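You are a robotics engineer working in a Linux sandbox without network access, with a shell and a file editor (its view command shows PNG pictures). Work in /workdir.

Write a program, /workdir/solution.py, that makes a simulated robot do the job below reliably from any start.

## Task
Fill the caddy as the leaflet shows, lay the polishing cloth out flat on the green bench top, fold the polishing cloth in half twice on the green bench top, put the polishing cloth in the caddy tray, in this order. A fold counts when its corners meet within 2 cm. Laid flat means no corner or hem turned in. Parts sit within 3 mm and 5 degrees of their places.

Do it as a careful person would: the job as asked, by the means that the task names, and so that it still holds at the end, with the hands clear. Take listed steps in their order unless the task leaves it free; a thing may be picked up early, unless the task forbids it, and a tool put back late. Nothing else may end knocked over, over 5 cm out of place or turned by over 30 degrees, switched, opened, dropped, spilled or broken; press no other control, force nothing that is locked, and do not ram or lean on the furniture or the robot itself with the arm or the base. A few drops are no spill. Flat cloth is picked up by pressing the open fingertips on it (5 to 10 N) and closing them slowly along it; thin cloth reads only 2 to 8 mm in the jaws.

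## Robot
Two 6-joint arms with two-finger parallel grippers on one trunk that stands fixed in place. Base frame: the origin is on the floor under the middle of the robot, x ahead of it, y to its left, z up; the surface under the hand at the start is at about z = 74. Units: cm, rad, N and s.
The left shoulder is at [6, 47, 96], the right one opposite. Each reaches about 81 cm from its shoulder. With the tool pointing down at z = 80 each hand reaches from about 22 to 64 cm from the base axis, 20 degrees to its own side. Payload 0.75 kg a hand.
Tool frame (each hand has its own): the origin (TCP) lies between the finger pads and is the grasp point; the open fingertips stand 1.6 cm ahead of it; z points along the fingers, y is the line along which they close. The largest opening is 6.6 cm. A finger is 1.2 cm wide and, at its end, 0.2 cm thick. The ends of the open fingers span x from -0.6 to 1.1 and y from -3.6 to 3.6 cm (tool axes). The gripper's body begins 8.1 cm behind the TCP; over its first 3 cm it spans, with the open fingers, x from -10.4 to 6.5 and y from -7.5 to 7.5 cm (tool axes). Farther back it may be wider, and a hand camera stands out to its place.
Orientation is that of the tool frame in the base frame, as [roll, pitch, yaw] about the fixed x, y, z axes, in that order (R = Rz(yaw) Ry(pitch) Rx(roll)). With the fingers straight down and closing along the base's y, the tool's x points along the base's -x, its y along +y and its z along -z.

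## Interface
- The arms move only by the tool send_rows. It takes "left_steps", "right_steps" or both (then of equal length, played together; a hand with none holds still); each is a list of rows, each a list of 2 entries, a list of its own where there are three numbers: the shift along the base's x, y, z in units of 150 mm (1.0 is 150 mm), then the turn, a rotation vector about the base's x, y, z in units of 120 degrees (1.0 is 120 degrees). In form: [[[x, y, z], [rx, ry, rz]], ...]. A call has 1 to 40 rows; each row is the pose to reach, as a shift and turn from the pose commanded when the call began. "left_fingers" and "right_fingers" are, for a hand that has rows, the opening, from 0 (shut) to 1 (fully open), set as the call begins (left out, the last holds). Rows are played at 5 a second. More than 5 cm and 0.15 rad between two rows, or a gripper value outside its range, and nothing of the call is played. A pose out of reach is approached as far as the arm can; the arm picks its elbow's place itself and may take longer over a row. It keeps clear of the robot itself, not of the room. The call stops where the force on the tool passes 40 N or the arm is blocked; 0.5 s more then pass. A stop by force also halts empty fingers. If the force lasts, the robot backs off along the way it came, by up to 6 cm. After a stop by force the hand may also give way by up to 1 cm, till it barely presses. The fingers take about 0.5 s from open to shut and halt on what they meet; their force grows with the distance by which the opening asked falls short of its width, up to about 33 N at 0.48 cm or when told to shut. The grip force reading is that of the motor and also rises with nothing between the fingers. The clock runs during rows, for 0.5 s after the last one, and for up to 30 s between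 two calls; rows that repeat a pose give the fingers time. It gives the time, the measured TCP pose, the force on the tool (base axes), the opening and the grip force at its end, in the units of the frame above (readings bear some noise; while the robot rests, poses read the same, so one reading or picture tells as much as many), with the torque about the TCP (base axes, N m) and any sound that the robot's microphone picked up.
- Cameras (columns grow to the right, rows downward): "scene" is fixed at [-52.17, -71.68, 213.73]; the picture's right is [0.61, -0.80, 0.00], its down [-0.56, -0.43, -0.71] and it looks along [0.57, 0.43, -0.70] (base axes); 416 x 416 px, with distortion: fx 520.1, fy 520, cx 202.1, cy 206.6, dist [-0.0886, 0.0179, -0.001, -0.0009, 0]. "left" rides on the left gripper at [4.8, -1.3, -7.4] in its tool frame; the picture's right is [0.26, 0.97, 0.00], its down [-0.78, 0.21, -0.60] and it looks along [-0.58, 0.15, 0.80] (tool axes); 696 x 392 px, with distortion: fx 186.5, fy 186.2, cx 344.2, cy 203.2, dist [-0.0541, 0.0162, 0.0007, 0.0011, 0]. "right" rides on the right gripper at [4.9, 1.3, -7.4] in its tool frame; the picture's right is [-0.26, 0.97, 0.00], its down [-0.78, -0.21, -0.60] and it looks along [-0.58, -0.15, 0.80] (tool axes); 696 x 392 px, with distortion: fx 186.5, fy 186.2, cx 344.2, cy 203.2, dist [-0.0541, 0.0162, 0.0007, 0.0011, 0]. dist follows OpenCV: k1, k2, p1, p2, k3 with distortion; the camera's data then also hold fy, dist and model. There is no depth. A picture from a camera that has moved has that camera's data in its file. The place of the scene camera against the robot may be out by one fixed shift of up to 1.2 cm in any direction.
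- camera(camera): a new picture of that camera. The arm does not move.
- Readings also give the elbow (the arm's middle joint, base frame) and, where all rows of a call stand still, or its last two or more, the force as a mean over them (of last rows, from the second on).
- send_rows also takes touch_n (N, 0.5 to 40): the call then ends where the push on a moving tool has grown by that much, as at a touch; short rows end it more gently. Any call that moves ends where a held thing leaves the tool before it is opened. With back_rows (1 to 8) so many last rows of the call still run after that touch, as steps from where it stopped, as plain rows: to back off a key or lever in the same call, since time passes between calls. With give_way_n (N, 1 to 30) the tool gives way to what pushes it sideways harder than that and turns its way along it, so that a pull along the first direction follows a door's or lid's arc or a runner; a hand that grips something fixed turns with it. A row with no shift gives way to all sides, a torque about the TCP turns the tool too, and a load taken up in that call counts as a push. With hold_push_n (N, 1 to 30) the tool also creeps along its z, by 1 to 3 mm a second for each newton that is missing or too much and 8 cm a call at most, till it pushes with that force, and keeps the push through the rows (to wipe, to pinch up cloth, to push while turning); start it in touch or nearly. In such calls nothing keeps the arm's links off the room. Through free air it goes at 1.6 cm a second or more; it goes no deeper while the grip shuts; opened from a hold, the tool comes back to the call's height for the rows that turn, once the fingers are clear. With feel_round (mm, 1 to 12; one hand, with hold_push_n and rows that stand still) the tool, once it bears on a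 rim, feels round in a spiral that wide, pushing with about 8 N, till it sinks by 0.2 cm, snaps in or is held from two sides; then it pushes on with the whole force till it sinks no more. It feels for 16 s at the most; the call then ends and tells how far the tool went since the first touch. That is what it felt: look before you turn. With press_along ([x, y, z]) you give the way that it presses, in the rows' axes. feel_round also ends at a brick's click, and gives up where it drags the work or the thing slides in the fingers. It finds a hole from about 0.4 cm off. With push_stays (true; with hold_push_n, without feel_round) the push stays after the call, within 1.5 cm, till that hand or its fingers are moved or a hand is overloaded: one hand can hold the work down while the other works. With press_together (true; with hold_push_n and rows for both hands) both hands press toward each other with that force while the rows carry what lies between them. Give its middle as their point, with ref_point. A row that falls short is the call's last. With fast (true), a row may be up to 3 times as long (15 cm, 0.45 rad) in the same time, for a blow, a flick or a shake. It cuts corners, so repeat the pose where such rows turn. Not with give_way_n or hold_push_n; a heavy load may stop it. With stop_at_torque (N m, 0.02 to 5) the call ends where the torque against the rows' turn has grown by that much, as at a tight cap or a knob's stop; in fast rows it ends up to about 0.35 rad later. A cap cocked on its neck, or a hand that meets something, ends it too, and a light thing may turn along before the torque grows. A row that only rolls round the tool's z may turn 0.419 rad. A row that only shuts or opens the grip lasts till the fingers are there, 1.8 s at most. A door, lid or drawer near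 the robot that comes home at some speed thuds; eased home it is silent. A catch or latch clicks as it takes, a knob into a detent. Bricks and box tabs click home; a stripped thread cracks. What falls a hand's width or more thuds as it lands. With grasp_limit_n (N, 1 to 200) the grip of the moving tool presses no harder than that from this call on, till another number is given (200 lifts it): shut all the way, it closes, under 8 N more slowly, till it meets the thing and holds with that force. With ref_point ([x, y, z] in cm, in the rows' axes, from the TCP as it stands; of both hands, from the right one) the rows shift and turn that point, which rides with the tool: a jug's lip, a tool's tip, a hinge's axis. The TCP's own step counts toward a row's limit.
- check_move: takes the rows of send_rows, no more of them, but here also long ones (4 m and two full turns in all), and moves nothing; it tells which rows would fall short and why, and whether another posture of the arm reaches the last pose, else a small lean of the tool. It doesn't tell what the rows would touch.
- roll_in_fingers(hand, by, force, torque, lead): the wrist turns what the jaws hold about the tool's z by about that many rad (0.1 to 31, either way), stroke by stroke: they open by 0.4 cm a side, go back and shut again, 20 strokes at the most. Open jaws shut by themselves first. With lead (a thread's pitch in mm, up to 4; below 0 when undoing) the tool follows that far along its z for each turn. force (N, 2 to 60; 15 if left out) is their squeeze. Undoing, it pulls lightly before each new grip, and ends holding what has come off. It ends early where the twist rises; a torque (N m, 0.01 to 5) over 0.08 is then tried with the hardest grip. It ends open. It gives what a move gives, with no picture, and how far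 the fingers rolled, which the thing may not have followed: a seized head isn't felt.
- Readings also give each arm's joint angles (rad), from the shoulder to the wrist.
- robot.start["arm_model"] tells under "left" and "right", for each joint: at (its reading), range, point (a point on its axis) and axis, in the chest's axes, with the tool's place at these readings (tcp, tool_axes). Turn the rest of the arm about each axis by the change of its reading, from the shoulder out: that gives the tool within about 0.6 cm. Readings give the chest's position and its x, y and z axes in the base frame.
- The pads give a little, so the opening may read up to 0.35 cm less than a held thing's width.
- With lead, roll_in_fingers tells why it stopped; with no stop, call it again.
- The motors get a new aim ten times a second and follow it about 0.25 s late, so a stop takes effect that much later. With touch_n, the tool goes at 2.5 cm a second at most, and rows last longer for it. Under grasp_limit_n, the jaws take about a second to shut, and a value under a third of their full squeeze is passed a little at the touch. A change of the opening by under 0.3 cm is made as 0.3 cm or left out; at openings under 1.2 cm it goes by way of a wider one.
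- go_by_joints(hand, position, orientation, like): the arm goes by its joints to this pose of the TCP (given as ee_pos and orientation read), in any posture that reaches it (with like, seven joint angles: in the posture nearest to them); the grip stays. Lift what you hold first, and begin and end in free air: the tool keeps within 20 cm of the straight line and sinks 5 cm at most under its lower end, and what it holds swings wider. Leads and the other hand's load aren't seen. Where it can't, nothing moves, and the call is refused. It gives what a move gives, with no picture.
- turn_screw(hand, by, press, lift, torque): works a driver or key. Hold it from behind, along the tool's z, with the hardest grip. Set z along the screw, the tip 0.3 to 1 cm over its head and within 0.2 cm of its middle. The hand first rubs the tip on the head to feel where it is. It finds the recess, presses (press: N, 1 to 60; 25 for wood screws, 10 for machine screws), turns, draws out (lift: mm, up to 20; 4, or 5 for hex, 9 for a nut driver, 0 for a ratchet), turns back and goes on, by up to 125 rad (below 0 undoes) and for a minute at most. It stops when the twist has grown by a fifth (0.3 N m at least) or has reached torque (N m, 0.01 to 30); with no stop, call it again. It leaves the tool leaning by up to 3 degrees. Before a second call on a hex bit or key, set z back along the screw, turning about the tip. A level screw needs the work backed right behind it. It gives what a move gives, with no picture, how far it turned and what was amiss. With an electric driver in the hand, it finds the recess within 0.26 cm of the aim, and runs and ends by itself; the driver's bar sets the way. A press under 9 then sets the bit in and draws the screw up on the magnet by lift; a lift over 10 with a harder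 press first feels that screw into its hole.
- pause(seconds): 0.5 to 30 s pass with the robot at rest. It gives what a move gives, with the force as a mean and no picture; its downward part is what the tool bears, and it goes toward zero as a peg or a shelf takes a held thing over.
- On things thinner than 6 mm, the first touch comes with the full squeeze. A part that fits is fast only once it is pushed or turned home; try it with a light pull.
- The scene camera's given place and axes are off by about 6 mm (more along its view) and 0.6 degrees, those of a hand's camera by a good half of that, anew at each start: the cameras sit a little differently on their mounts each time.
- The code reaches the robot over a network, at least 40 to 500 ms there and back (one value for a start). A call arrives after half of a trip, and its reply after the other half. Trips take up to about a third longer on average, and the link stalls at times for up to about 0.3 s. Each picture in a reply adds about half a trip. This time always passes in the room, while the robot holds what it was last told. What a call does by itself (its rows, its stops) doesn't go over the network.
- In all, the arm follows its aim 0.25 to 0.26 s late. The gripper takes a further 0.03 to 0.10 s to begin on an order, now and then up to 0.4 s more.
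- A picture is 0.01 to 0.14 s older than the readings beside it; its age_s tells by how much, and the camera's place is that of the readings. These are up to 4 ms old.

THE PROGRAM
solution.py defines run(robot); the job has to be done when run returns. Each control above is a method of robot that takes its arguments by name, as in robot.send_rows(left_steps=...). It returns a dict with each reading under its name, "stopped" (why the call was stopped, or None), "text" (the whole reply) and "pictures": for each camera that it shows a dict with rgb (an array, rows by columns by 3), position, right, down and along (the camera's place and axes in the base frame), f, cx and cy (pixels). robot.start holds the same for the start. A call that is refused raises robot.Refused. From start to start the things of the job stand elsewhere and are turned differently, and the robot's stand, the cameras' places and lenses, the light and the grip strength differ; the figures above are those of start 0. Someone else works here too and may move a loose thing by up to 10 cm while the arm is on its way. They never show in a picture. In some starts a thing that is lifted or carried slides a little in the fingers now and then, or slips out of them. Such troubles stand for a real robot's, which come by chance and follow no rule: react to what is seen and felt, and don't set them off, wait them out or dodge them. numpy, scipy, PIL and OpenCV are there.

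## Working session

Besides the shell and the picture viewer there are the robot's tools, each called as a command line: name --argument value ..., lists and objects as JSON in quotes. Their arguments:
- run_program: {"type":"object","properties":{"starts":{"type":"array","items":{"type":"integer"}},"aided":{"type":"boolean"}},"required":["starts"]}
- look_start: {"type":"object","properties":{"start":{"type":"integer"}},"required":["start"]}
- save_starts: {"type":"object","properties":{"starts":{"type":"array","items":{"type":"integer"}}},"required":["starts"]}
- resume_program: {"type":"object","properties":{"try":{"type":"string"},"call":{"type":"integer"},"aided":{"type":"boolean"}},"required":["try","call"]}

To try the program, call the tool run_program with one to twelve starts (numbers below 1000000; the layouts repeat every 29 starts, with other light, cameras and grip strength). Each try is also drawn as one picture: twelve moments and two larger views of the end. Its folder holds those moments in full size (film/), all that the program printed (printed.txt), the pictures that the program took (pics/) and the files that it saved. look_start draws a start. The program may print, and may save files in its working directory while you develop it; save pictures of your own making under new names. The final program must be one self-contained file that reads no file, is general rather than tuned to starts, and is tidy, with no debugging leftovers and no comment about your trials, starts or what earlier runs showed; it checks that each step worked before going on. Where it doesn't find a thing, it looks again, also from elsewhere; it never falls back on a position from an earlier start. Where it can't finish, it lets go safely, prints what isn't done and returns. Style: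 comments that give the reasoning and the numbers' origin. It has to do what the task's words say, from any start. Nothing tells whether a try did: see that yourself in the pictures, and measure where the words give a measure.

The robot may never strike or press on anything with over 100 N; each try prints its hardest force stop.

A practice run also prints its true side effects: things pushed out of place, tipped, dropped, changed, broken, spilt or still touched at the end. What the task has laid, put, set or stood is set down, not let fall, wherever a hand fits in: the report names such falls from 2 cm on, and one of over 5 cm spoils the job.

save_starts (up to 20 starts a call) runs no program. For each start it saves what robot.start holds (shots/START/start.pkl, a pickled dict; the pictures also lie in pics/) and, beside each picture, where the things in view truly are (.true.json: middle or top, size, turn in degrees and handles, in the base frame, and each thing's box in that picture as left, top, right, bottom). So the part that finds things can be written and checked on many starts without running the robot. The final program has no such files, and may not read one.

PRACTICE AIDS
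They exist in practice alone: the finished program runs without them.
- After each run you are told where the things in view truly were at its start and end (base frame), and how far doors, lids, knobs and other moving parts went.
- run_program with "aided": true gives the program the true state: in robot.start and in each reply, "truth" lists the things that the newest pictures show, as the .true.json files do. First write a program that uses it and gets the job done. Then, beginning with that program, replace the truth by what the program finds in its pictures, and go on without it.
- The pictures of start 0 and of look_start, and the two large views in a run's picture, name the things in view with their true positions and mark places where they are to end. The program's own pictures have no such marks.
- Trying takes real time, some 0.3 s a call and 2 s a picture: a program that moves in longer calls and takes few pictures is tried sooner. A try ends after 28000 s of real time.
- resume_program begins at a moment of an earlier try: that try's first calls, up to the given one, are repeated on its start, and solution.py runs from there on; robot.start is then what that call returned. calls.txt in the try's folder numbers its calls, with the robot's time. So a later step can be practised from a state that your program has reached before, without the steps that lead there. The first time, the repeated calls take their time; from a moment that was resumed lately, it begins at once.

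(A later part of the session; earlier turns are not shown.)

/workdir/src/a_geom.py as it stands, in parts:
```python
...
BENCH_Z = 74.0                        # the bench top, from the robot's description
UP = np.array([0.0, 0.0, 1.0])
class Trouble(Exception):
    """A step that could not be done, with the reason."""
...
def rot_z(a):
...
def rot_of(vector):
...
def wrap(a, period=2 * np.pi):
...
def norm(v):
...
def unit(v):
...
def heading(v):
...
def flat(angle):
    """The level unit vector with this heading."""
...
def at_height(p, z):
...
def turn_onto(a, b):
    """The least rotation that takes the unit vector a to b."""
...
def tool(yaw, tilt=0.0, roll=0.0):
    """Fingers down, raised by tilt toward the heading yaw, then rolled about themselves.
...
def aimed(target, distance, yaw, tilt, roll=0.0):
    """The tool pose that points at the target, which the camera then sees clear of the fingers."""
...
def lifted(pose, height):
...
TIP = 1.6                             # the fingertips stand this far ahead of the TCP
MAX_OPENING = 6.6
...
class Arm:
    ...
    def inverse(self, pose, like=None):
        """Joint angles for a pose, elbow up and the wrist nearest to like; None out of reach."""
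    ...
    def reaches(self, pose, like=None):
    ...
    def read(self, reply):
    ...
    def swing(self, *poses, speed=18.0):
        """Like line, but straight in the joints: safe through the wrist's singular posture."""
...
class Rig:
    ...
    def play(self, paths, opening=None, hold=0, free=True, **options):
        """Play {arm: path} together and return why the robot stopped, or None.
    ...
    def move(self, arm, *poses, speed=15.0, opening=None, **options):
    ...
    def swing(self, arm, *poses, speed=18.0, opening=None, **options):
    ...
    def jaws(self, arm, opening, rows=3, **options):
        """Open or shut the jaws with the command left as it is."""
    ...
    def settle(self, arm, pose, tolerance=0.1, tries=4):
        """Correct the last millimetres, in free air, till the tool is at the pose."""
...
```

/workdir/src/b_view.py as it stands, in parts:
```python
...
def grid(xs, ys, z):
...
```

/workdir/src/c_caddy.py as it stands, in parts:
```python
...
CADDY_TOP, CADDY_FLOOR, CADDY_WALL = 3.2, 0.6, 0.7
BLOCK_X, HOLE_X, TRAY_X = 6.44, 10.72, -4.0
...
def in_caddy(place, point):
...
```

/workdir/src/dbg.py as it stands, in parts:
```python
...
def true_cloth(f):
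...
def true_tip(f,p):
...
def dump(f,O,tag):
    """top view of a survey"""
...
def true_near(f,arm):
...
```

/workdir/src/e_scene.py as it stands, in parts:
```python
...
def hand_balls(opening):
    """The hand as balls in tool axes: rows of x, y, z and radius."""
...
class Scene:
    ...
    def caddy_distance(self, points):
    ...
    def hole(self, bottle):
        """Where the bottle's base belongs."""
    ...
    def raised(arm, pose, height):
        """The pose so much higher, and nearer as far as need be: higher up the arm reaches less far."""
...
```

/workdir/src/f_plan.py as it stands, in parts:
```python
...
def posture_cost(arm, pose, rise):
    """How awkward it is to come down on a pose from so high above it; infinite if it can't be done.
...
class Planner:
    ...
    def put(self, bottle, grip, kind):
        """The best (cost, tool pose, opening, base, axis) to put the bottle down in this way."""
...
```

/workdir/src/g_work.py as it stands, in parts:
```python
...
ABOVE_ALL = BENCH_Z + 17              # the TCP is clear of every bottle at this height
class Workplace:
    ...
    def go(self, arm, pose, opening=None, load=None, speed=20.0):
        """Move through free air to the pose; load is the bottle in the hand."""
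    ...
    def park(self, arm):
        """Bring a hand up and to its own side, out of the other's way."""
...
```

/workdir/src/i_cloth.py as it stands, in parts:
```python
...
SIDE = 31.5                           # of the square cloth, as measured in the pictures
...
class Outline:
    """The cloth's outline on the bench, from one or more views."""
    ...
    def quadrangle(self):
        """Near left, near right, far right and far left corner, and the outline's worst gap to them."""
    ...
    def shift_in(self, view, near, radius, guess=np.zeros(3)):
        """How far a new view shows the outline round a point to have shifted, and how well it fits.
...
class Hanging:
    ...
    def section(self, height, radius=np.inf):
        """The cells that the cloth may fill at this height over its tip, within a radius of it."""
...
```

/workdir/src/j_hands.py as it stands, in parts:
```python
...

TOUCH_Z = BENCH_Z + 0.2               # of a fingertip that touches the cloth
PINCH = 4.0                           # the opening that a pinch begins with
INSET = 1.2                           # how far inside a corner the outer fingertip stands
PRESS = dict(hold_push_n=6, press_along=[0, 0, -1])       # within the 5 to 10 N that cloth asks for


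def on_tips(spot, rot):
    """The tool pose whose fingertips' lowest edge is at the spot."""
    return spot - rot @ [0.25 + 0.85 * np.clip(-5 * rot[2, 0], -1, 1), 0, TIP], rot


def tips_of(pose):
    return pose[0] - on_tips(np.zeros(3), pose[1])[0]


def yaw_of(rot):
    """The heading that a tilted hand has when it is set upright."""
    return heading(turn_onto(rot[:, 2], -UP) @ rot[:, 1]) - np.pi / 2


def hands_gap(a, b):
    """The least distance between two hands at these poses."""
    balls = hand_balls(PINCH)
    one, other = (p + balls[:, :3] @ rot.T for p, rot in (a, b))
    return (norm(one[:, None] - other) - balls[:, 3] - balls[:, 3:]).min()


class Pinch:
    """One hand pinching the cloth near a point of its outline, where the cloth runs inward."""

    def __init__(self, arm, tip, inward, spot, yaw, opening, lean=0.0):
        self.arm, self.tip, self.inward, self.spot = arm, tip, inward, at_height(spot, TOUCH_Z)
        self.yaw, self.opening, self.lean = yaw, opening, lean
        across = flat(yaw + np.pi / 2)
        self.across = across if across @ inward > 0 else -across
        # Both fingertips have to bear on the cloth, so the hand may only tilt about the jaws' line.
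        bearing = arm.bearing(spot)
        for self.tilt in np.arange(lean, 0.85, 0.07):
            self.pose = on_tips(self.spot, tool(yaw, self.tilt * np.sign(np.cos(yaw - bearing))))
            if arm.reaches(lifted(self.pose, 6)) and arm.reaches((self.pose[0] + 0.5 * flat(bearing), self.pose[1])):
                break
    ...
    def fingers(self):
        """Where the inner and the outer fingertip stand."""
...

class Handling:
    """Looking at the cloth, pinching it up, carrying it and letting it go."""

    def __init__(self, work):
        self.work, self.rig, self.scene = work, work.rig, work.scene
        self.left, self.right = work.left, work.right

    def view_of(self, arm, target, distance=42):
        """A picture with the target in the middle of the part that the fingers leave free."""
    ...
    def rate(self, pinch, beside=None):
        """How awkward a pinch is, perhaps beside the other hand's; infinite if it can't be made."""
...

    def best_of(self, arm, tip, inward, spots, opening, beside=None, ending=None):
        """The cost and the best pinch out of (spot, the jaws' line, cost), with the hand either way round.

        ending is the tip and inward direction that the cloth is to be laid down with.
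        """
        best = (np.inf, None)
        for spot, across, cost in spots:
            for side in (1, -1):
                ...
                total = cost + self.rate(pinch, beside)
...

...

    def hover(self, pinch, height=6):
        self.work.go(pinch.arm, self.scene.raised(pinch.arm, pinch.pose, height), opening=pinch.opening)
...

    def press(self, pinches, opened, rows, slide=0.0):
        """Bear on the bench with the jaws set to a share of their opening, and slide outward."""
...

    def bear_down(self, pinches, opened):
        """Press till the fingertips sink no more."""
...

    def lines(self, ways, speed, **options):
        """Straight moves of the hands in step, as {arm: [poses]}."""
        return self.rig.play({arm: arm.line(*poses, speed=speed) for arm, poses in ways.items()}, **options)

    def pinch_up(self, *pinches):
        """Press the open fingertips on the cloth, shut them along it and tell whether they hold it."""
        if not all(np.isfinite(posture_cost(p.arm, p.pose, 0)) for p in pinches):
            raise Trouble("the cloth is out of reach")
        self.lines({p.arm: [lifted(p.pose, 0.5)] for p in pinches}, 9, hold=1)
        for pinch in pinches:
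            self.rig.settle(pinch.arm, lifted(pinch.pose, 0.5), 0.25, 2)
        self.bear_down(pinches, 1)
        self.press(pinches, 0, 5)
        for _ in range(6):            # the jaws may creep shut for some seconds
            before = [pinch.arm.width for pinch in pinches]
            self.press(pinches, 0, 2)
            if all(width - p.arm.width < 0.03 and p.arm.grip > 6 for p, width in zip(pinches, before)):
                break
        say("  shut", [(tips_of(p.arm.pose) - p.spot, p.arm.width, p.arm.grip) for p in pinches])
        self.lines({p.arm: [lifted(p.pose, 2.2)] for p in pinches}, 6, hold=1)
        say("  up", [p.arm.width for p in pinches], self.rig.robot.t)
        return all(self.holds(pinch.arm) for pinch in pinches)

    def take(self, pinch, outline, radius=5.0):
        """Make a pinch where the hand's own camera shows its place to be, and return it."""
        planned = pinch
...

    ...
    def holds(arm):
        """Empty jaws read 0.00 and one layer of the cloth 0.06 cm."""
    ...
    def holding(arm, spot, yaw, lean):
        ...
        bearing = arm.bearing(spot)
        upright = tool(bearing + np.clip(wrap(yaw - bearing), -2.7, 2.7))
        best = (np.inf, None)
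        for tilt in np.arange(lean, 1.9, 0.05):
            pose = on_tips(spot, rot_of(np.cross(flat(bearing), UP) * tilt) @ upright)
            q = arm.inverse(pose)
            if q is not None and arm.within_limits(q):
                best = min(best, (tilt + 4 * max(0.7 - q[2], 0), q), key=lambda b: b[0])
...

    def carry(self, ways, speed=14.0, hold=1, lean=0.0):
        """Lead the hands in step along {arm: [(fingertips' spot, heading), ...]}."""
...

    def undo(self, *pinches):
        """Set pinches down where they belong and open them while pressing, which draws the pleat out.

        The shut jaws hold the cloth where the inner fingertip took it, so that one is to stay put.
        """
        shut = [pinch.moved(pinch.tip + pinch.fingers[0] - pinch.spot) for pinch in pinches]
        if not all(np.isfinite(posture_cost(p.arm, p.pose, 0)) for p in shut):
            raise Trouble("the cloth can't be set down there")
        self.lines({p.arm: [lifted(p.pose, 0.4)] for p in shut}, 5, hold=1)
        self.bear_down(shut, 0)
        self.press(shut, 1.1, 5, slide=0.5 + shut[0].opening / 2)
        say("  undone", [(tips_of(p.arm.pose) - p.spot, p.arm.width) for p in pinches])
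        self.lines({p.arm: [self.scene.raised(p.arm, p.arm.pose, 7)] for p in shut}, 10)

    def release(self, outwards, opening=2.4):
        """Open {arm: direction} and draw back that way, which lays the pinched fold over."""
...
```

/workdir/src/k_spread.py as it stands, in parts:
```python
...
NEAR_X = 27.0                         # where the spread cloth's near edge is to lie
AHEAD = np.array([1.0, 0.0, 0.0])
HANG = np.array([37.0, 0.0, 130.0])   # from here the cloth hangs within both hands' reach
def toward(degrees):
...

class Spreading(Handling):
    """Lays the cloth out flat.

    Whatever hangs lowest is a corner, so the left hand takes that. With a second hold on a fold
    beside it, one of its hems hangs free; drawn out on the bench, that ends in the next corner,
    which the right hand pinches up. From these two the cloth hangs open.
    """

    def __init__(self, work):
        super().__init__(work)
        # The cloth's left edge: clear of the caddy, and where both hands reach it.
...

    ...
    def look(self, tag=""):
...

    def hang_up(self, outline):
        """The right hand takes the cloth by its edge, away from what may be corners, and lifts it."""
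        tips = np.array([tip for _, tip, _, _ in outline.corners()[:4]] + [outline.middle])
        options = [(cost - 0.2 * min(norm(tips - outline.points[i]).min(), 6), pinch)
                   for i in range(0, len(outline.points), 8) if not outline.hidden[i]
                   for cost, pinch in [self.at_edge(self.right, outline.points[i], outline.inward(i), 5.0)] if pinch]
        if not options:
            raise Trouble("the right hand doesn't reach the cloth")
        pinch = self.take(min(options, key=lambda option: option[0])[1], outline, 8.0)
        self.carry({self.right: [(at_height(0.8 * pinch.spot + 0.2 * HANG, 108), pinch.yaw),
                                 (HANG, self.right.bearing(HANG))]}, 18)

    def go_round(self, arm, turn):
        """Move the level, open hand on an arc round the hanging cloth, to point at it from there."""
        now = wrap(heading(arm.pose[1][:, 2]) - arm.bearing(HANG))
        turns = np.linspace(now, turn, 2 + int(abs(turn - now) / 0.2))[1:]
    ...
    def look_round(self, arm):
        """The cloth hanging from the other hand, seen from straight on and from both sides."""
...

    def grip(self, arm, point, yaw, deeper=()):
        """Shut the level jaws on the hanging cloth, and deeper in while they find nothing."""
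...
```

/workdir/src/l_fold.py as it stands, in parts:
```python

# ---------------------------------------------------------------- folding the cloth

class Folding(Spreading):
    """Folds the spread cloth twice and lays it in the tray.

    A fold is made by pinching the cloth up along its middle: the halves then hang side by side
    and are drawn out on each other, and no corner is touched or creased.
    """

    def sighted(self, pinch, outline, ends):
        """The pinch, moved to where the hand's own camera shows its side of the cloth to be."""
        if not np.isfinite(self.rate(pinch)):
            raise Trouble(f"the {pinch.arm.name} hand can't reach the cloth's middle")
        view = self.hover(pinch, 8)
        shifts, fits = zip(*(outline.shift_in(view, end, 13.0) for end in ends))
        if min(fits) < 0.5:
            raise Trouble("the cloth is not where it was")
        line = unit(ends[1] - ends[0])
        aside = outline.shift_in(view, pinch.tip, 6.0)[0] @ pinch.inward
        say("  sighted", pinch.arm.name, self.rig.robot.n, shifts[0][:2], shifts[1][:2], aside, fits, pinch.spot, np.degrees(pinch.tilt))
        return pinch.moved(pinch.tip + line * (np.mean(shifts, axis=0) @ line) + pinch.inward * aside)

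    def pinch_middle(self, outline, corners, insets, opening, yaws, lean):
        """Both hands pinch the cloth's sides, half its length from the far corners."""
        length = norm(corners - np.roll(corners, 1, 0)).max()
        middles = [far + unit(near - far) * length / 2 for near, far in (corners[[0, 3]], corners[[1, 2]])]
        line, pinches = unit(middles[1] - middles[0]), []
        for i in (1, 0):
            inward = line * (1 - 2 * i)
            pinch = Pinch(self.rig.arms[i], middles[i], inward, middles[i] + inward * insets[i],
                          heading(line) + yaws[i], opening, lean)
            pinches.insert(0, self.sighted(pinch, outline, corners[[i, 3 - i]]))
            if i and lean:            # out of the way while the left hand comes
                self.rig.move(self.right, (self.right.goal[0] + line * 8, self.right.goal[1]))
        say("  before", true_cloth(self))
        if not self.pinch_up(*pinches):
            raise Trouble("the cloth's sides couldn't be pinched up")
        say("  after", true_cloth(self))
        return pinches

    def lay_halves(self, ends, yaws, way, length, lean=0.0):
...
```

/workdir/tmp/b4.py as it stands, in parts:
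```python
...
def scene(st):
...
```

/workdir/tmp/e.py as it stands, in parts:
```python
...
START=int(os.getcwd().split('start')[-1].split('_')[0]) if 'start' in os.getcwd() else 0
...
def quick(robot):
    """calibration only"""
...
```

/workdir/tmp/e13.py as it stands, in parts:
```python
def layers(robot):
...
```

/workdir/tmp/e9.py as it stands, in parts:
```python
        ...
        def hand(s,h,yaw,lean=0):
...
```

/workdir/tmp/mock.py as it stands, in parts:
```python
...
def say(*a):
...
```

```bash
cd /workdir; cp src/j_hands.py old/j_hands_v3.py; cp src/k_spread.py old/k_spread_v3.py; cp src/l_fold.py old/l_fold_v3.py
python3 - <<'E'
s=open('src/j_hands.py').read()
a=s.index('TOUCH_Z ='); b=s.index('class Handling')
s=s[:a]+'''TOUCH_Z = BENCH_Z + 0.2               # of a fingertip that touches the cloth
PINCH = 4.0                           # the opening that a pinch begins with
INSET = 1.2                           # how far inside a corner the outer fingertip stands
SCOOP = 4.5                           # the opening that a scoop begins with
BITE = SCOOP / 2 - 0.7                # of a scoop, whose outer fingertip starts 0.7 cm beside the edge
PRESS = dict(hold_push_n=6, press_along=[0, 0, -1])       # within the 5 to 10 N that cloth asks for


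def on_tips(spot, rot):
    """The tool pose whose fingertips' lowest edge is at the spot."""
    return spot - rot @ [0.25 + 0.85 * np.clip(-5 * rot[2, 0], -1, 1), 0, TIP], rot


def tips_of(pose):
    return pose[0] + pose[1][:, 2] * TIP


def yaw_of(rot):
    """The heading that a tilted hand has when it is set upright."""
    return heading(turn_onto(rot[:, 2], -UP) @ rot[:, 1]) - np.pi / 2


def hands_gap(a, b):
    """The least distance between two hands at these poses."""
    balls = hand_balls(PINCH)
    one, other = (p + balls[:, :3] @ rot.T for p, rot in (a, b))
    return (norm(one[:, None] - other) - balls[:, 3] - balls[:, 3:]).min()


def glide(end, trailing, length, drag):
    """The way to its end for a hold on hanging cloth of this length, which is laid out trailing.

    The numbers are those of a chain drawn over a rough top, so the cloth stays just taut; its
    lower edge is dragged a little as well, which rolls out what has landed turned under.
    """
    return [end + trailing * (length * ahead + drag * undragged) + UP * length * height
            for height, ahead, undragged in ((1.03, 1, 1), (0.87, 0.67, 0.7), (0.66, 0.4, 0.5),
                                             (0.38, 0.16, 0.25), (0.17, 0.05, 0.08))]


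class Pinch:
    """One hand pinching the cloth near a point of its outline, where the cloth runs inward.

    With both fingertips on the cloth, the top layer comes up as a pleat. With a dip, the hand
    leans so that only its outer fingertip is down, beside the edge: that scoops up all layers.
    """

    def __init__(self, arm, tip, inward, spot, yaw, opening, dip=0.0):
        self.arm, self.tip, self.inward, self.spot = arm, tip, inward, at_height(spot, TOUCH_Z)
        self.yaw, self.opening, self.dip = yaw, opening, dip
        across = flat(yaw + np.pi / 2)
        self.across = across if across @ inward > 0 else -across
        self.fingers = self.spot + np.outer([1, -1], self.across) * opening / 2      # inner, outer
        # The place on the flat cloth that the shut fingertips hold.
        self.hold = at_height(self.spot if dip else self.fingers[0], BENCH_Z)
        # To reach farther, the hand tilts about the jaws' line, which keeps the fingertips' heights.
        bearing = arm.bearing(spot)
        for self.tilt in np.arange(0, 0.85, 0.07):
            self.upright = tool(yaw, self.tilt * np.sign(np.cos(yaw - bearing)))
            self.pose = self.leaning(self.spot + UP * max(dip * opening / 2 - 0.1, 0), dip)
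            if arm.reaches(lifted(self.pose, 6)) and arm.reaches((self.pose[0] + 0.5 * flat(bearing), self.pose[1])):
                break

    def leaning(self, spot, dip, turn=0.0):
        """The hand's pose with its fingertips at the spot, leaning outward by dip and turned."""
        return on_tips(spot, rot_z(turn) @ rot_of(np.cross(self.across, UP) * dip) @ self.upright)

    def moved(self, tip, inward=None):
        """The same pinch for the cloth lying with its tip elsewhere, and perhaps turned."""
        turn = 0.0 if inward is None else heading(inward) - heading(self.inward)
        return Pinch(self.arm, tip, rot_z(turn) @ self.inward, tip + rot_z(turn) @ (self.spot - self.tip),
                     self.yaw + turn, self.opening, self.dip)


'''+s[b:]
a=s.index('    def best_of'); b=s.index('    def hover')
s=s[:a]+'''    def best_of(self, arm, tip, inward, spots, opening, dip=0.0, beside=None, ending=None):
        """The best pinch out of (spot, the jaws' line, cost), with the hand either way round.

        ending is the tip and inward direction that the cloth is to be laid down with.
        """
        best = (np.inf, None)
        for spot, across, cost in spots:
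            for side in (1, -1):
                pinch = Pinch(arm, tip, inward, spot, heading(across) + side * np.pi / 2, opening, dip)
                total = cost + self.rate(pinch, beside)
                if total < best[0]:
                    # It has to be possible still if the cloth is found a little farther away.
                    total += min(self.rate(pinch.moved(tip + 1.5 * flat(arm.bearing(tip)))), 3.0)
                    total += self.rate(pinch.moved(*ending)) if ending else 0
                if total < best[0]:
                    best = (total, pinch)
        if not best[1]:
            raise Trouble(f"the {arm.name} hand can't reach the cloth at {np.round(tip[:2])}")
        return best[1]

    def at_corner(self, arm, outline, tip, inward, inset=INSET, **options):
        """The best pinch with both fingertips on a corner, closing about along its middle line."""
        near = (tip + grid(*[np.arange(-9, 9.1, 0.2)] * 2, 0.0)).reshape(-1, 3)
        spots = []
        for turn in (0, 0.4, -0.4, 0.8, -0.8):
            across = flat(heading(inward) + turn)
            depth = np.minimum(*(outline.depth(near + across * side * PINCH / 2) for side in (1, -1)))
            spots.append((near[(norm(near - tip) + 10 * np.maximum(0.7 * inset - depth, 0)).argmin()], across, abs(turn)))
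        return self.best_of(arm, tip, inward, spots, PINCH, **options)

'''+s[b:]
a=s.index('    def bear_down'); b=s.index('    def take(')
s=s[:a]+'''    def lines(self, ways, speed, **options):
        """Straight moves of the hands in step, as {arm: [poses]}."""
        return self.rig.play({arm: arm.line(*poses, speed=speed) for arm, poses in ways.items()}, **options)

    def touch_down(self, pinches):
        """Come down onto the cloth from 1.2 cm above; creeping alone, a joint might stick."""
        if not all(np.isfinite(posture_cost(p.arm, p.pose, 0)) for p in pinches):
            raise Trouble("the cloth is out of reach")
        self.lines({p.arm: [lifted(p.pose, 1.2)] for p in pinches}, 9, hold=1)
        for pinch in pinches:
            self.rig.settle(pinch.arm, lifted(pinch.pose, 1.2), 0.25, 2)
        self.lines({p.arm: [lifted(p.pose, -0.15)] for p in pinches}, 4, hold=1, free=False)

    def pinch_up(self, *pinches):
        """Press the open fingertips down, shut them along the cloth and tell whether they hold it."""
        self.touch_down(pinches)
        self.press(pinches, 1, 5, slide=-SLIDE[0] if pinches[0].dip else 0)
        say("  pressed", [(p.arm.pose[0] - p.pose[0], p.arm.force[2]) for p in pinches])
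        self.press(pinches, 0, 4)
        say("  shut", [(p.arm.pose[0] - p.pose[0], p.arm.width, p.arm.grip) for p in pinches])
        self.lines({p.arm: [lifted(p.pose, 2.2)] for p in pinches}, 6, hold=1)
        say("  up", [p.arm.width for p in pinches], self.rig.robot.t, true_cloth(self))
        return all(self.holds(pinch.arm) for pinch in pinches)

'''+s[b:]
s=s.replace('''        upright = tool(bearing + np.clip(wrap(yaw - bearing), -2.7, 2.7))
''','')
s=s.replace('''            pose = on_tips(spot, rot_of(np.cross(flat(bearing), UP) * tilt) @ upright)
            q = arm.inverse(pose)
''','''            # Kept in the arm's own plane, the hand passes smoothly through the straight wrist.
            rot = tool(bearing, tilt, np.clip(wrap(bearing - yaw), -2.7, 2.7))
            q = arm.inverse((spot - rot[:, 2] * TIP, rot))
''')
a=s.index('    def undo'); b=s.index('    def release')
s=s[:a]+'''    def undo(self, *pinches):
        """Set pinches down where they belong and open them while pressing, which draws the pleat out.

        The shut jaws hold the cloth where the inner fingertip took it, so that one is to stay put.
        """
        shut = [pinch.moved(pinch.tip + pinch.fingers[0] - pinch.spot) for pinch in pinches]
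        self.touch_down(shut)
        self.press(shut, 0, 3)
        self.press(shut, 1.1, 5, slide=0.5 + shut[0].opening / 2)
        say("  undone", [(p.arm.pose[0] - p.pose[0], p.arm.width) for p in pinches])
        self.lines({p.arm: [self.scene.raised(p.arm, p.arm.pose, 7)] for p in shut}, 10)

'''+s[b:]
s+="SLIDE = [0.0]  # say(\n"
open('src/j_hands.py','w').write(s)

s=open('src/k_spread.py').read()
a=s.index('class Spreading'); b=s.index('    def __init__')
s=s[:a]+'''class Spreading(Handling):
    """Lays the cloth out flat.

    Whatever hangs lowest is a corner, and under that hangs the opposite one. Stretched between
    the two, the cloth is laid down as a doubled triangle, whose top layer ends in a third corner.
    From two neighbouring corners it hangs open. Corners that trail as it is laid come to lie
    flat, so it is laid away from the robot first, and then back by those.
    """

'''+s[b:]
a=s.index('    def hang_up'); b=s.index('    def go_round')
s=s[:a]+'''    def hang_up(self, outline):
        """The right hand pinches the cloth well inside its outline and lifts it."""
        cells = (outline.middle + grid(*[np.arange(-24, 24.1, 1.5)] * 2, 0.0)).reshape(-1, 3)
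        costs = np.abs(outline.depth(cells) - 6) + 0.05 * norm(cells - self.right.shoulder - 30 * AHEAD)
        costs += np.maximum(norm((cells - self.right.shoulder)[:, :2]) - 58, 0) + np.maximum(6 - self.scene.caddy_distance(cells), 0)
        spot = cells[costs.argmin()]
        lines = [flat(self.right.bearing(spot) + np.pi / 2 + turn) for turn in (0, 0.8, -0.8, 1.5)]
        pinch = self.best_of(self.right, spot, lines[0], [(spot, line, 0) for line in lines], 5.5)
        self.work.go(self.right, self.scene.raised(self.right, pinch.pose, 12), opening=pinch.opening)
        if not self.pinch_up(pinch):
            raise Trouble("the cloth couldn't be pinched up")
        self.carry({self.right: [(at_height(0.8 * spot + 0.2 * HANG, 108), pinch.yaw),
                                 (HANG, self.right.bearing(HANG) + np.pi / 2)]}, 18)

'''+s[b:]
a=s.index('    def grip(')
s=s[:a]+'''    def take_tip(self, arm, hanging):
        """Shut the level jaws on the hanging cloth's lowest tip, and tell whether they hold it."""
        tail, point = hanging.section(3.0, 5), hanging.section(1.6, 3).mean(0)
        yaw = min(arm.bearing(HANG) + np.radians([45, -45]), key=lambda a: np.ptp(tail @ flat(a + np.pi / 2)))
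        self.go_round(arm, yaw - arm.bearing(HANG))
        # Low down the wrist has to clear the robot's platform, higher up its straight posture.
        before, pose = (aimed(point, short, yaw, 75 + 1.2 * (point[2] - 88)) for short in (9, 0))
        self.rig.move(arm, before)
        self.rig.move(arm, pose, speed=10, hold=2)
        self.rig.shut(arm)
        say("  grip", arm.name, self.rig.robot.n, np.degrees(yaw).round(), arm.pose[0], arm.pose[0] - pose[0], arm.width, true_near(self, arm))
        if self.holds(arm):
            self.rig.move(arm, (pose[0], rot_z(arm.bearing(pose[0]) - yaw) @ pose[1]))
            return True
        self.rig.move(arm, before, opening=MAX_OPENING)
        self.go_round(arm, 0)
        return False

    def pass_on(self, arm, other, length):
        """The hand that holds the tip lifts it, as the other one lets go."""
        # The old hold goes round and down to its own side first, so that the cloth doesn't fall far.
        spots = np.linspace(tips_of(arm.pose), at_height(HANG, 110), 4)[1:]
        aparts = min(0.88 * length, 27) * unit([[0, other.side, up] for up in (0.7, 0.1, -0.4)])
        self.carry({arm: [(spot, arm.bearing(spot)) for spot in spots],
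                    other: [(spot, other.bearing(spot)) for spot in spots + aparts]}, 18)
        self.rig.jaws(other, MAX_OPENING)
        self.rig.swing(other, (other.pose[0] - 12 * flat(other.bearing(HANG)) + 3 * UP, other.pose[1]))
        # From jaws that lie one above the other, the cloth hangs straightest.
        self.carry({arm: [(HANG, arm.bearing(HANG) - arm.side * np.pi / 2)]}, 12, hold=3)

    def take_diagonal(self):
        """Pass the cloth from hand to hand till they hold opposite corners; return how far apart."""
        free, holder, enough = self.left, self.right, 38.0
        for _ in range(7):
            hanging = self.look_round(free)
            if self.take_tip(free, hanging):
                # From a corner it hangs 44 cm long, less the grip and its own curling.
                if hanging.length > enough:
                    return min(hanging.length + 0.5, 38.5)
                self.pass_on(free, holder, hanging.length)
                free, holder, enough = holder, free, enough - 3 if enough > 37 else enough - 1
        raise Trouble("two opposite corners were not found")

    def bring_both(self, ends, yaws, rises=(0.25, 0.55, 0.85, 1), shares=(0, 0.15, 0.55, 1), lean=0.0):
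        """Bring both hands to their ends, upward first, with the cloth between them kept as taut."""
        starts, ends = np.array([tips_of(arm.pose) for arm in self.rig.arms]), np.array(ends)
        lines = np.array([starts[1] - starts[0], ends[1] - ends[0]])
        ways = {}
        for arm, start, end, yaw, side in zip(self.rig.arms, starts, ends, yaws, (-1, 1)):
            first = wrap(yaw_of(arm.pose[1]) - arm.bearing(start)) + arm.bearing(start)
            last = wrap(yaw - arm.bearing(end)) + arm.bearing(end)
            ways[arm] = []
            for share, rise in zip(shares, rises):
                middle = starts.mean(0) + (ends - starts).mean(0) * [share, share, rise]
                half = unit([1 - share, share] @ unit(lines)) * ([1 - share, share] @ norm(lines)) / 2
                ways[arm].append((middle + side * half, first + (last - first) * share))
        self.carry(ways, 16, hold=4, lean=lean)
        say("  hang", self.rig.robot.t, np.degrees(yaws).round(), norm(lines[1]), true_cloth(self))

    def lay(self, ways, yaws, lean=0.0):
        """Lift the cloth till it hangs clear over the start of both hands' ways, and lead it along them."""
        self.bring_both([way[0] + 3 * UP for way in ways], yaws, lean=lean)
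        self.rig.look()  # say(
        self.carry({arm: [(spot, yaw) for spot in way] for arm, way, yaw in zip(self.rig.arms, ways, yaws)}, 11, lean=lean)
        say("  laid", true_cloth(self))

    def lay_triangle(self, span):
        """Stretch the diagonal and lay the two halves on each other; the left hand keeps hold."""
        yaws, steps = (-np.pi / 2, np.pi / 2), (0.25, 0.5, 0.75, 1)
        self.bring_both([self.spot(44, 1.5 + across, 35) for across in (0, span)], yaws, steps, steps)
        ways = [glide(self.spot(30, 1.5 + across, 0), AHEAD, 24, 3) for across in (0, span)]
        self.carry({arm: [(spot, yaw) for spot in (way[0] + 4 * UP, *way)]
                    for arm, way, yaw in zip(self.rig.arms, ways, yaws)}, 12)
        self.release({self.right: toward(-90)})
        return self.spot(50, 1.5 + span / 2, 0)

    def take_apex(self, near):
        """The right hand pinches the triangle's top layer, far enough in to be on it with both fingers."""
        outline = Outline([self.view_of(self.right, near - 3 * AHEAD, 30)], self.scene)
        outline.views = [self.rig.last_view]; dump(self, outline, "apex"); say("APEX", self.rig.robot.n, self.rig.robot.t, true_cloth(self))
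        points = outline.points[np.abs(outline.points[:, 1] - near[1]) < 13]
        if outline.area < 150 or not len(points):
            raise Trouble("the cloth's free corners were not seen")
        tip = points[points[:, 0].argmax()]
        inward = unit(outline.middle - tip)
        return self.take(self.at_corner(self.right, outline, tip, inward, 4.5), outline, 9.0)

    def lay_away(self, lengths, yaws):
        """Draw the cloth out away from the robot; it hangs so far below the left and the right hand."""
        span = norm(tips_of(self.left.pose) - tips_of(self.right.pose))
        span = np.sqrt(max(span ** 2 - (lengths[0] - lengths[1]) ** 2, 100))
        ways = [glide(self.spot(30 + length, 2 + across, 0), -AHEAD, length, 6)[:-1]
                for length, across in zip(lengths, (0, span))]
        # The left hand ends short of the bottles, and high enough for its body to clear them.
        ways = [way + [at_height(way[-1] - back * AHEAD, BENCH_Z + height)]
                for way, back, height in zip(ways, (2.5, -1), (5, 3))]
        self.lay(ways, yaws, 0.25)
        self.release({arm: AHEAD * 0.2 for arm in self.rig.arms}, 3.0)
        self.near = self.spot(41, SIDE / 2, 0)

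    def near_corners(self, outline):
        """The outline's near left and near right tip, each as doubt, tip and inward direction."""
        corners, found = outline.corners(), []
        for way in (toward(135), toward(-135)):
            point = outline.points[(outline.points @ way).argmax()]
            close = [corner[:3] for corner in corners if norm(corner[1] - point) < 3]
            found.append(close[0] if close else (9.0, point, -way))
        say("  near", [(doubt, true_tip(self, tip), round(np.degrees(heading(inward)))) for doubt, tip, inward in found], norm(found[0][1] - found[1][1]))
        return found

    def take_both(self, outline, pinches):
        """Make two pinches, one after the other, since each draws the cloth along a little."""
        return [self.take(pinch, outline) for pinch in pinches]

    def turn_round(self, outline, corners):
        """Lay the cloth away from the robot by its near tips, so that the far ones come near."""
        pinches = []
        for arm, (_, tip, inward) in zip(self.rig.arms, corners):
            pinches.append(self.at_corner(arm, outline, tip, inward, 1.8, beside=pinches and pinches[0]))
        pinches = self.take_both(outline, pinches)
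        self.lay_away([SIDE - 4] * 2, [pinch.yaw for pinch in pinches])

    def lay_flat(self, outline, corners):
        """Let the cloth hang from its near corners and draw it out toward the robot."""
        pinches, variant = [], HOLDS[0]
        hem = unit(corners[1][1] - corners[0][1])
        square = np.cross(UP, hem)
        for arm, (_, tip, _), ending in zip(self.rig.arms, corners, self.endings):
            along = hem * arm.side
            options = dict(beside=pinches and pinches[0], ending=ending)
            if variant == "diag":
                pinches.append(self.at_corner(arm, outline, tip, unit(along + square), **options))
            elif variant == "scoop":
                pinches.append(self.best_of(arm, tip, unit(along + square), [(tip + along * 3 + square * BITE, square, 0)], SCOOP, 0.17, **options))
            else:
                pinches.append(self.best_of(arm, tip, unit(along + square), [(tip + along * 3 + square * 3, square, 0)], PINCH, **options))
        laid = [pinch.moved(*ending) for pinch, ending in zip(self.take_both(outline, pinches), self.endings)]
        self.lay([glide(p.hold, AHEAD, NEAR_X + SIDE - p.hold[0], 4.5) for p in laid], [p.yaw for p in laid])
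        if variant == "scoop":
            self.lines({p.arm: [p.leaning(p.hold + UP * 0.7, 0.3)] for p in laid}, 6, hold=1)
            self.release({p.arm: -p.across for p in laid})
        else:
            self.undo(*laid)
        self.near = self.spot(NEAR_X + 14, SIDE / 2, 0)

    def open_out(self, outline):
        """Get from any heap to the cloth lying open."""
        self.hang_up(outline)
        pinch = self.take_apex(self.lay_triangle(self.take_diagonal()))
        self.lay_away([SIDE - 1.5, SIDE - 5.5], (-np.pi / 2, pinch.yaw))

    @staticmethod
    def lies_flat(outline):
        corners, gap = outline.quadrangle()
        return gap < 1.1 and np.abs(norm(corners - np.roll(corners, 1, 0)) - SIDE).max() < 1.3

    def spread(self):
        """Work on the cloth till it lies flat, and return its outline."""
        last = None
        for _ in range(12):
            outline = self.look(last.__name__ if last else "heap")
            if last == self.lay_flat and self.lies_flat(outline):
                return outline
            if self.rig.robot.t > LIMIT[0]: return outline  # say(
            corners = self.near_corners(outline)
            apart = norm(corners[0][1] - corners[1][1])
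            try:
                if outline.area < 0.6 * SIDE ** 2 or not 22 < apart < SIDE + 2 or last == self.let_go:
                    last = self.open_out
                    self.open_out(outline)
                elif apart > SIDE - 2 and max(corners[0][0], corners[1][0]) < 1.6:
                    last = self.lay_flat
                    self.lay_flat(outline, corners)
                else:
                    last = self.turn_round
                    self.turn_round(outline, corners)
            except Trouble as trouble:
                say("TROUBLE", trouble)
                last = self.let_go
                self.let_go()
        raise Trouble("the cloth wouldn't lie flat")

    def let_go(self):
        """After a mishap: lower what is still held onto the bench, open the jaws and rise."""
        holders = [arm for arm in self.rig.arms if self.holds(arm)]
        # One hand is enough to lower the cloth, and two might pull against each other.
        for arm in sorted(self.rig.arms, key=lambda arm: arm in holders[-1:]):
            if arm in holders[-1:]:
                p = tips_of(arm.pose)
                spot = np.array([np.clip(p[0], 35, 45), min(p[1], self.edge - 12), BENCH_Z + 3])
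                try:
                    self.carry({arm: [(at_height(spot, np.clip(p[2], spot[2], 118)), arm.bearing(spot)), (spot, arm.bearing(spot))]})
                except Trouble:
                    pass
                self.near = spot
            self.rig.jaws(arm, 4.0)
            if arm.pose[0][2] < ABOVE_ALL:
                self.rig.swing(arm, self.scene.raised(arm, arm.pose, ABOVE_ALL - arm.pose[0][2]), speed=12)
            self.work.park(arm)
HOLDS, LIMIT = ["diag"], [1e9]  # say(
'''
open('src/k_spread.py','w').write(s)

open('src/l_fold.py','w').write('''

# ---------------------------------------------------------------- folding the cloth

class Folding(Spreading):
    """Folds the spread cloth twice and lays it in the tray; no corner is touched or creased."""

    def sighted(self, pinch, outline, ends):
        """The pinch, moved to where the hand's own camera shows its side of the cloth to be."""
        if not np.isfinite(self.rate(pinch)):
            raise Trouble(f"the {pinch.arm.name} hand can't reach the cloth's middle")
        view = self.hover(pinch, 8)
        shifts, fits = zip(*(outline.shift_in(view, end, 13.0) for end in ends))
        if min(fits) < 0.5:
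            raise Trouble("the cloth is not where it was")
        line = unit(ends[1] - ends[0])
        aside = outline.shift_in(view, pinch.tip, 6.0)[0] @ pinch.inward
        say("  sighted", pinch.arm.name, self.rig.robot.n, shifts[0][:2], shifts[1][:2], aside, fits, pinch.spot, np.degrees(pinch.tilt))
        return pinch.moved(pinch.tip + line * (np.mean(shifts, axis=0) @ line) + pinch.inward * aside)

    def fold_once(self, outline):
        """Pinch the cloth up by the middles of its side hems, and lay it down turned, as a strip along x.

        Its halves hang side by side and are drawn out on each other.
        """
        corners, opening = outline.quadrangle()[0], 4.5
        middles = [far + unit(near - far) * SIDE / 2 for near, far in (corners[[0, 3]], corners[[1, 2]])]
        line, pinches = unit(middles[1] - middles[0]), []
        for i, arm in enumerate(self.rig.arms):
            inward = line * arm.side
            pinch = Pinch(arm, middles[i], inward, middles[i] + inward * 1.4, heading(line), opening)
            pinches.append(self.sighted(pinch, outline, corners[[i, 3 - i]]))
        if not self.pinch_up(*pinches):
            raise Trouble("the cloth's sides couldn't be pinched up")
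        length, span, way = (SIDE - opening) / 2, norm(pinches[1].spot - pinches[0].spot), toward(90)
        ends = [self.spot(28.5 + along, length + 0.5, 0) for along in (0, span)]
        self.lay([glide(end, way, length, 3) + [end + 0.9 * UP] for end in ends], (0, 0))
        self.release({arm: -way for arm in self.rig.arms})
        self.near = self.spot(43, 8, 0)

    def scoop_near_side(self, arm, outline, dip):
        """Scoop up the middle of the cloth's near side; return that pinch and the way to the far side."""
        corners = outline.quadrangle()[0]
        near, far = corners[:2].mean(0), corners[2:].mean(0)
        square = np.cross(UP, unit(corners[1] - corners[0]))
        pinch = self.best_of(arm, near, square, [(near + square * BITE, square, 0)], SCOOP, dip)
        return self.take(pinch, outline, 11.0), far - near

    def fold_again(self, outline):
        """The right hand leads the strip's near end over onto its far end."""
        arm = self.right
        pinch, strip = self.scoop_near_side(arm, outline, 0.17)
        way, radius = unit(strip), norm(strip) / 2 - BITE - 0.15
        poses, dip = [], pinch.dip
        # A flat arc leaves the lower half where it lies. The hand leans only about the edge that
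        # it holds, as far as the reach asks, so that this edge stays level.
        for angle in np.radians(np.arange(20, 181, 20)):
            spot = pinch.hold + way * radius * (1 - np.cos(angle)) + UP * (0.9 + 0.8 * radius * np.sin(angle))
            while dip < 1 and not arm.reaches(pinch.leaning(spot + way * 2 + UP, dip)):
                dip += 0.03
            poses.append(pinch.leaning(spot, dip))
        self.rig.move(arm, *poses, speed=9, hold=1)
        say("  over", dip, arm.pose[0] - poses[-1][0], arm.width, true_cloth(self))
        if not self.holds(arm):
            raise Trouble("the cloth has slipped out")
        self.rig.move(arm, pinch.leaning(spot + way * 1.0, dip + 0.05), opening=2.4, speed=6, hold=2)
        say("  open", true_cloth(self))
        self.rig.move(arm, pinch.leaning(spot + way * (1 + BRUSH[0]) + UP * 0.2, dip + 0.2),
                      pinch.leaning(spot + way * (1 + BRUSH[0]) + UP * 7, dip + 0.35), speed=7)
        self.near = self.spot(51, 8, 0)

    def put_in_tray(self, outline):
        """The left hand takes the folded cloth by its last fold and draws it out in the tray."""
        arm = self.left
        self.work.park(self.right)
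        pinch, depth = self.scoop_near_side(arm, outline, 0.3)
        way, length = flat(self.scene.caddy[2]), norm(depth) - BITE
        turn = heading(way) - heading(pinch.across)
        end = in_caddy(self.scene.caddy, (TRAY_X - norm(depth) / 2 + BITE, 0, CADDY_FLOOR))
        spots = glide(end, way, length, 2) + [end + UP * 0.9]
        high = UP * (length + CADDY_TOP + 2)
        dip = pinch.dip
        while dip < 1.2 and not arm.reaches(pinch.leaning(pinch.hold + pinch.across * 3 + high, dip)):
            dip += 0.05
        self.rig.move(arm, pinch.leaning(pinch.hold + pinch.across * 2 + high, dip),
                      pinch.leaning(at_height(spots[0], BENCH_Z) + high, 0.2, turn), speed=9, hold=5)
        say("  over tray", dip, arm.width, true_cloth(self)); self.rig.look()  # say(
        if not self.holds(arm):
            raise Trouble("the cloth has slipped out")
        self.rig.move(arm, *[pinch.leaning(spot, 0.2, turn) for spot in spots], speed=7, hold=1)
        say("  placed", true_cloth(self))  # say(
        self.rig.jaws(arm, 2.0)
        self.rig.move(arm, pinch.leaning(spots[-1] - way * 0.8 + UP * 1.5, 0.2, turn), pinch.leaning(spots[-1] - way * 2 + UP * 9, 0.2, turn), speed=7)
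BRUSH = [0.0]  # say(
''')
E
cat > tmp/e16.py <<'E'
def seat(w):
    for b in w.scene.bottles: b.base,b.axis,b.seated=w.scene.hole(b),UP,True
def main(robot):
    w=quick(robot); seat(w); F=Folding(w); k=START%12
    HOLDS[0]=['diag','scoop','hem'][k%3]; SLIDE[0]=[0,.8][k//3%2]; BRUSH[0]=[0,2][k//6]; LIMIT[0]=370; say('VARIANT',HOLDS,SLIDE,BRUSH)
    O=F.spread(); C,gap=O.quadrangle()
    if O.area<.9*SIDE**2 or gap>3: return
    F.fold_once(O); O=F.look('fold1'); F.fold_again(O)
    O=F.look('fold2')
    if O.area>.36*SIDE**2: return
    F.put_in_tray(O)
    F.view_of(F.left,[40,w.scene.caddy[1],74],26); say('END',robot.n,robot.t,true_cloth(F))
E
cat tmp/mock.py; cat build.sh
```

```text
import sys; sys.path.insert(0,'/workdir/tmp')
from dev import *
import warnings; warnings.simplefilter('ignore')
os.makedirs('/tmp/mock',exist_ok=True); os.chdir('/tmp/mock')
import dev
exec(open('/workdir/src/dbg.py').read(),dev.__dict__)
from dev import *
QUIET=[False]
def say(*a):
    if not QUIET[0]: print(*[dev._f(x) for x in a])
dev.say=say
class Mock:
    Refused=RuntimeError
    def __init__(s):
        s.start=START0; s.arms={n:Arm(n,START0) for n in('left','right')}; s.t=0; s.poly=None; s.minq4=9; s.on=None; s.w={'left':6.6,'right':6.6}; s.scene=None; s.gap=99
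    def reply(s):
        r=dict(stopped=None,text='',time_s=s.t,truth=[dict(name='care caddy',centre=[44.3,s.scene.caddy[1],75],yaw=-90),dict(name='polishing',own_corners=s.poly[:4].tolist(),lies_open=1,top_z=74)] if s.poly is not None else [])
        for n,a in s.arms.items():
            p,R=a.pose; r.update({n+'_ee_pos':p,n+'_orientation':Rotation.from_matrix(R).as_euler('xyz'),n+'_joint angles':np.insert(a.q,2,0),n+'_gripper_width':s.w[n],n+'_grip_force':20,n+'_force':[0,0,9]})
        return r
    def send_rows(s,**k):
        base={}; msgs={}
        for n,a in s.arms.items():
            if n+'_fingers' in k: s.w[n]=k[n+'_fingers']*6.6 or (.2 if a.pose[0][2]<79 or s.w[n]==.2 else 0)
            if n+'_steps' in k: base[n]=a.pose; rows=len(k[n+'_steps']); assert rows<=40
        def warn(key,v,*a):
            if key not in msgs or v<msgs[key][0]: msgs[key]=(round(v,1),*a)
        for i in range(rows):
            for n,(p,R) in base.items():
                a=s.arms[n]; d,r=k[n+'_steps'][i]
                q=a.inverse((p+np.array(d)*15,rot_of(np.array(r)*D(120))@R),a.q)
                if q is None: warn('unreachable '+n,0,p+np.array(d)*15); continue
                if np.abs(q-a.q).max()>.45: warn('jump '+n,-np.abs(q-a.q).max(),a.q,q,a.pose[0])
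                if (q<a.limits[:,0]+.03).any() or (q>a.limits[:,1]-.03).any(): warn('limit '+n,0,q)
                a.q=q
                if s.scene:
                    b=hand_balls(s.w[n]); g=s.scene.clearance([a.pose],b[b[:,2]<-3])[0]
                    if g<1: warn('gap '+n,g,a.pose[0])
            b=hand_balls(3); A=[x.pose[0]+b[:,:3]@x.pose[1].T for x in s.arms.values()]; g=(norm(A[0][:,None]-A[1])-b[:,3]-b[:,3:]).min()
            if g<2: warn('hands',g,a.pose[0])
        for key,v in msgs.items(): print('  MOCK',key,*v)
        s.t+=rows/5+.7; return s.reply()
    def camera(s,camera):
        pic=dict(START0['pictures'][camera])
        if camera!='scene':
            a=s.arms[camera]; a.width=s.w[camera]; v=View(pic,a); im=np.zeros((392,696,3),np.uint8); im[:]=(130,150,125)
            u=v.project(np.linspace(s.poly,np.roll(s.poly,-1,0),30).transpose(1,0,2).reshape(-1,3),spread=30); u=u[u[:,0]>-9e3]
            if len(u): cv2.fillPoly(im,[(u*16).astype(np.int32)],(235,180,40),cv2.LINE_AA,4)
            pic['rgb']=im
        return dict(pictures={camera:pic})
def poly(*p): return np.c_[np.array(p,float),np.full(len(p),74.1)]
def rect(x0,x1,y0,y1): return poly((x0,y0),(x0,y1),(x1,y1),(x1,y0))
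def setup(cy):
    m=Mock(); w=Workplace(Spy(m))
    for a in w.rig.arms: a.friction*=0
    w.scene=m.scene=Scene(w.rig.arms,np.array([44.3,cy,0])); w.scene.front=24.8; w.scene.leaflet=np.array([67,cy,0.])
    for b in w.scene.bottles: b.base,b.axis=w.scene.hole(b),UP
    w.park(w.right); return m,w,Folding(w)
def hooked(m,F,name,after):
    f=getattr(F,name)
    def g(*a,**k):
        r=f(*a,**k); after(*a); return r
    setattr(F,name,g)
if __name__=='__main__':
  for cy in map(int,sys.argv[1:]):
    print('=====',cy); m,w,F=setup(cy); e=F.edge
    def apex(ways):
        if list(ways)==[F.right] and m.w['left']==.2: m.poly=poly((34,e-25),(50,e-38),(57,e-30),(48,e-2))
    hooked(m,F,'release',apex)
    for P in (poly((47,cy-42),(40,cy-49),(38,cy-58),(50,cy-63),(56,cy-53),(53,cy-48)), poly((32,e-4),(37,e-19),(60,e-32),(64,e-29),(61,e-15),(46,e+.5)),poly((36,e-8),(41,e-23),(60,e-32),(65,e-29),(64,e-19),(50,e-3.5)),poly((28,e),(28,e-31),(59,e-31),(59,e-6),(52,e))):
        m.poly=P; t=time.time(); O=F.look('x'); t1=time.time(); F.spread_more(O,0); print('cpu',t1-t,time.time()-t1)
    F.release=lambda *a:Handling.release(F,*a)
    m.poly=rect(27,58.5,e,e-31.5); O=F.look('f'); F.fold_once(O,O.quadrangle()[0])
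    m.poly=rect(29.3,45,e,e-31.5); O=F.look('1'); C=O.quadrangle()[0]; F.fold_again(O,C,6); F.flip(O,C)
    for P in (rect(27.5,43.3,e,e-16),rect(29.3,45,e-2,e-18)):
        m.poly=P; O=F.look('2'); F.put_in_tray(O,O.quadrangle()[0]); print(m.t)
#!/bin/sh
cat src/[a-z]_*.py src/dbg.py "$1" > solution.py && python3 -m py_compile solution.py && (python3 -m pyflakes solution.py 2>/dev/null | head)
```

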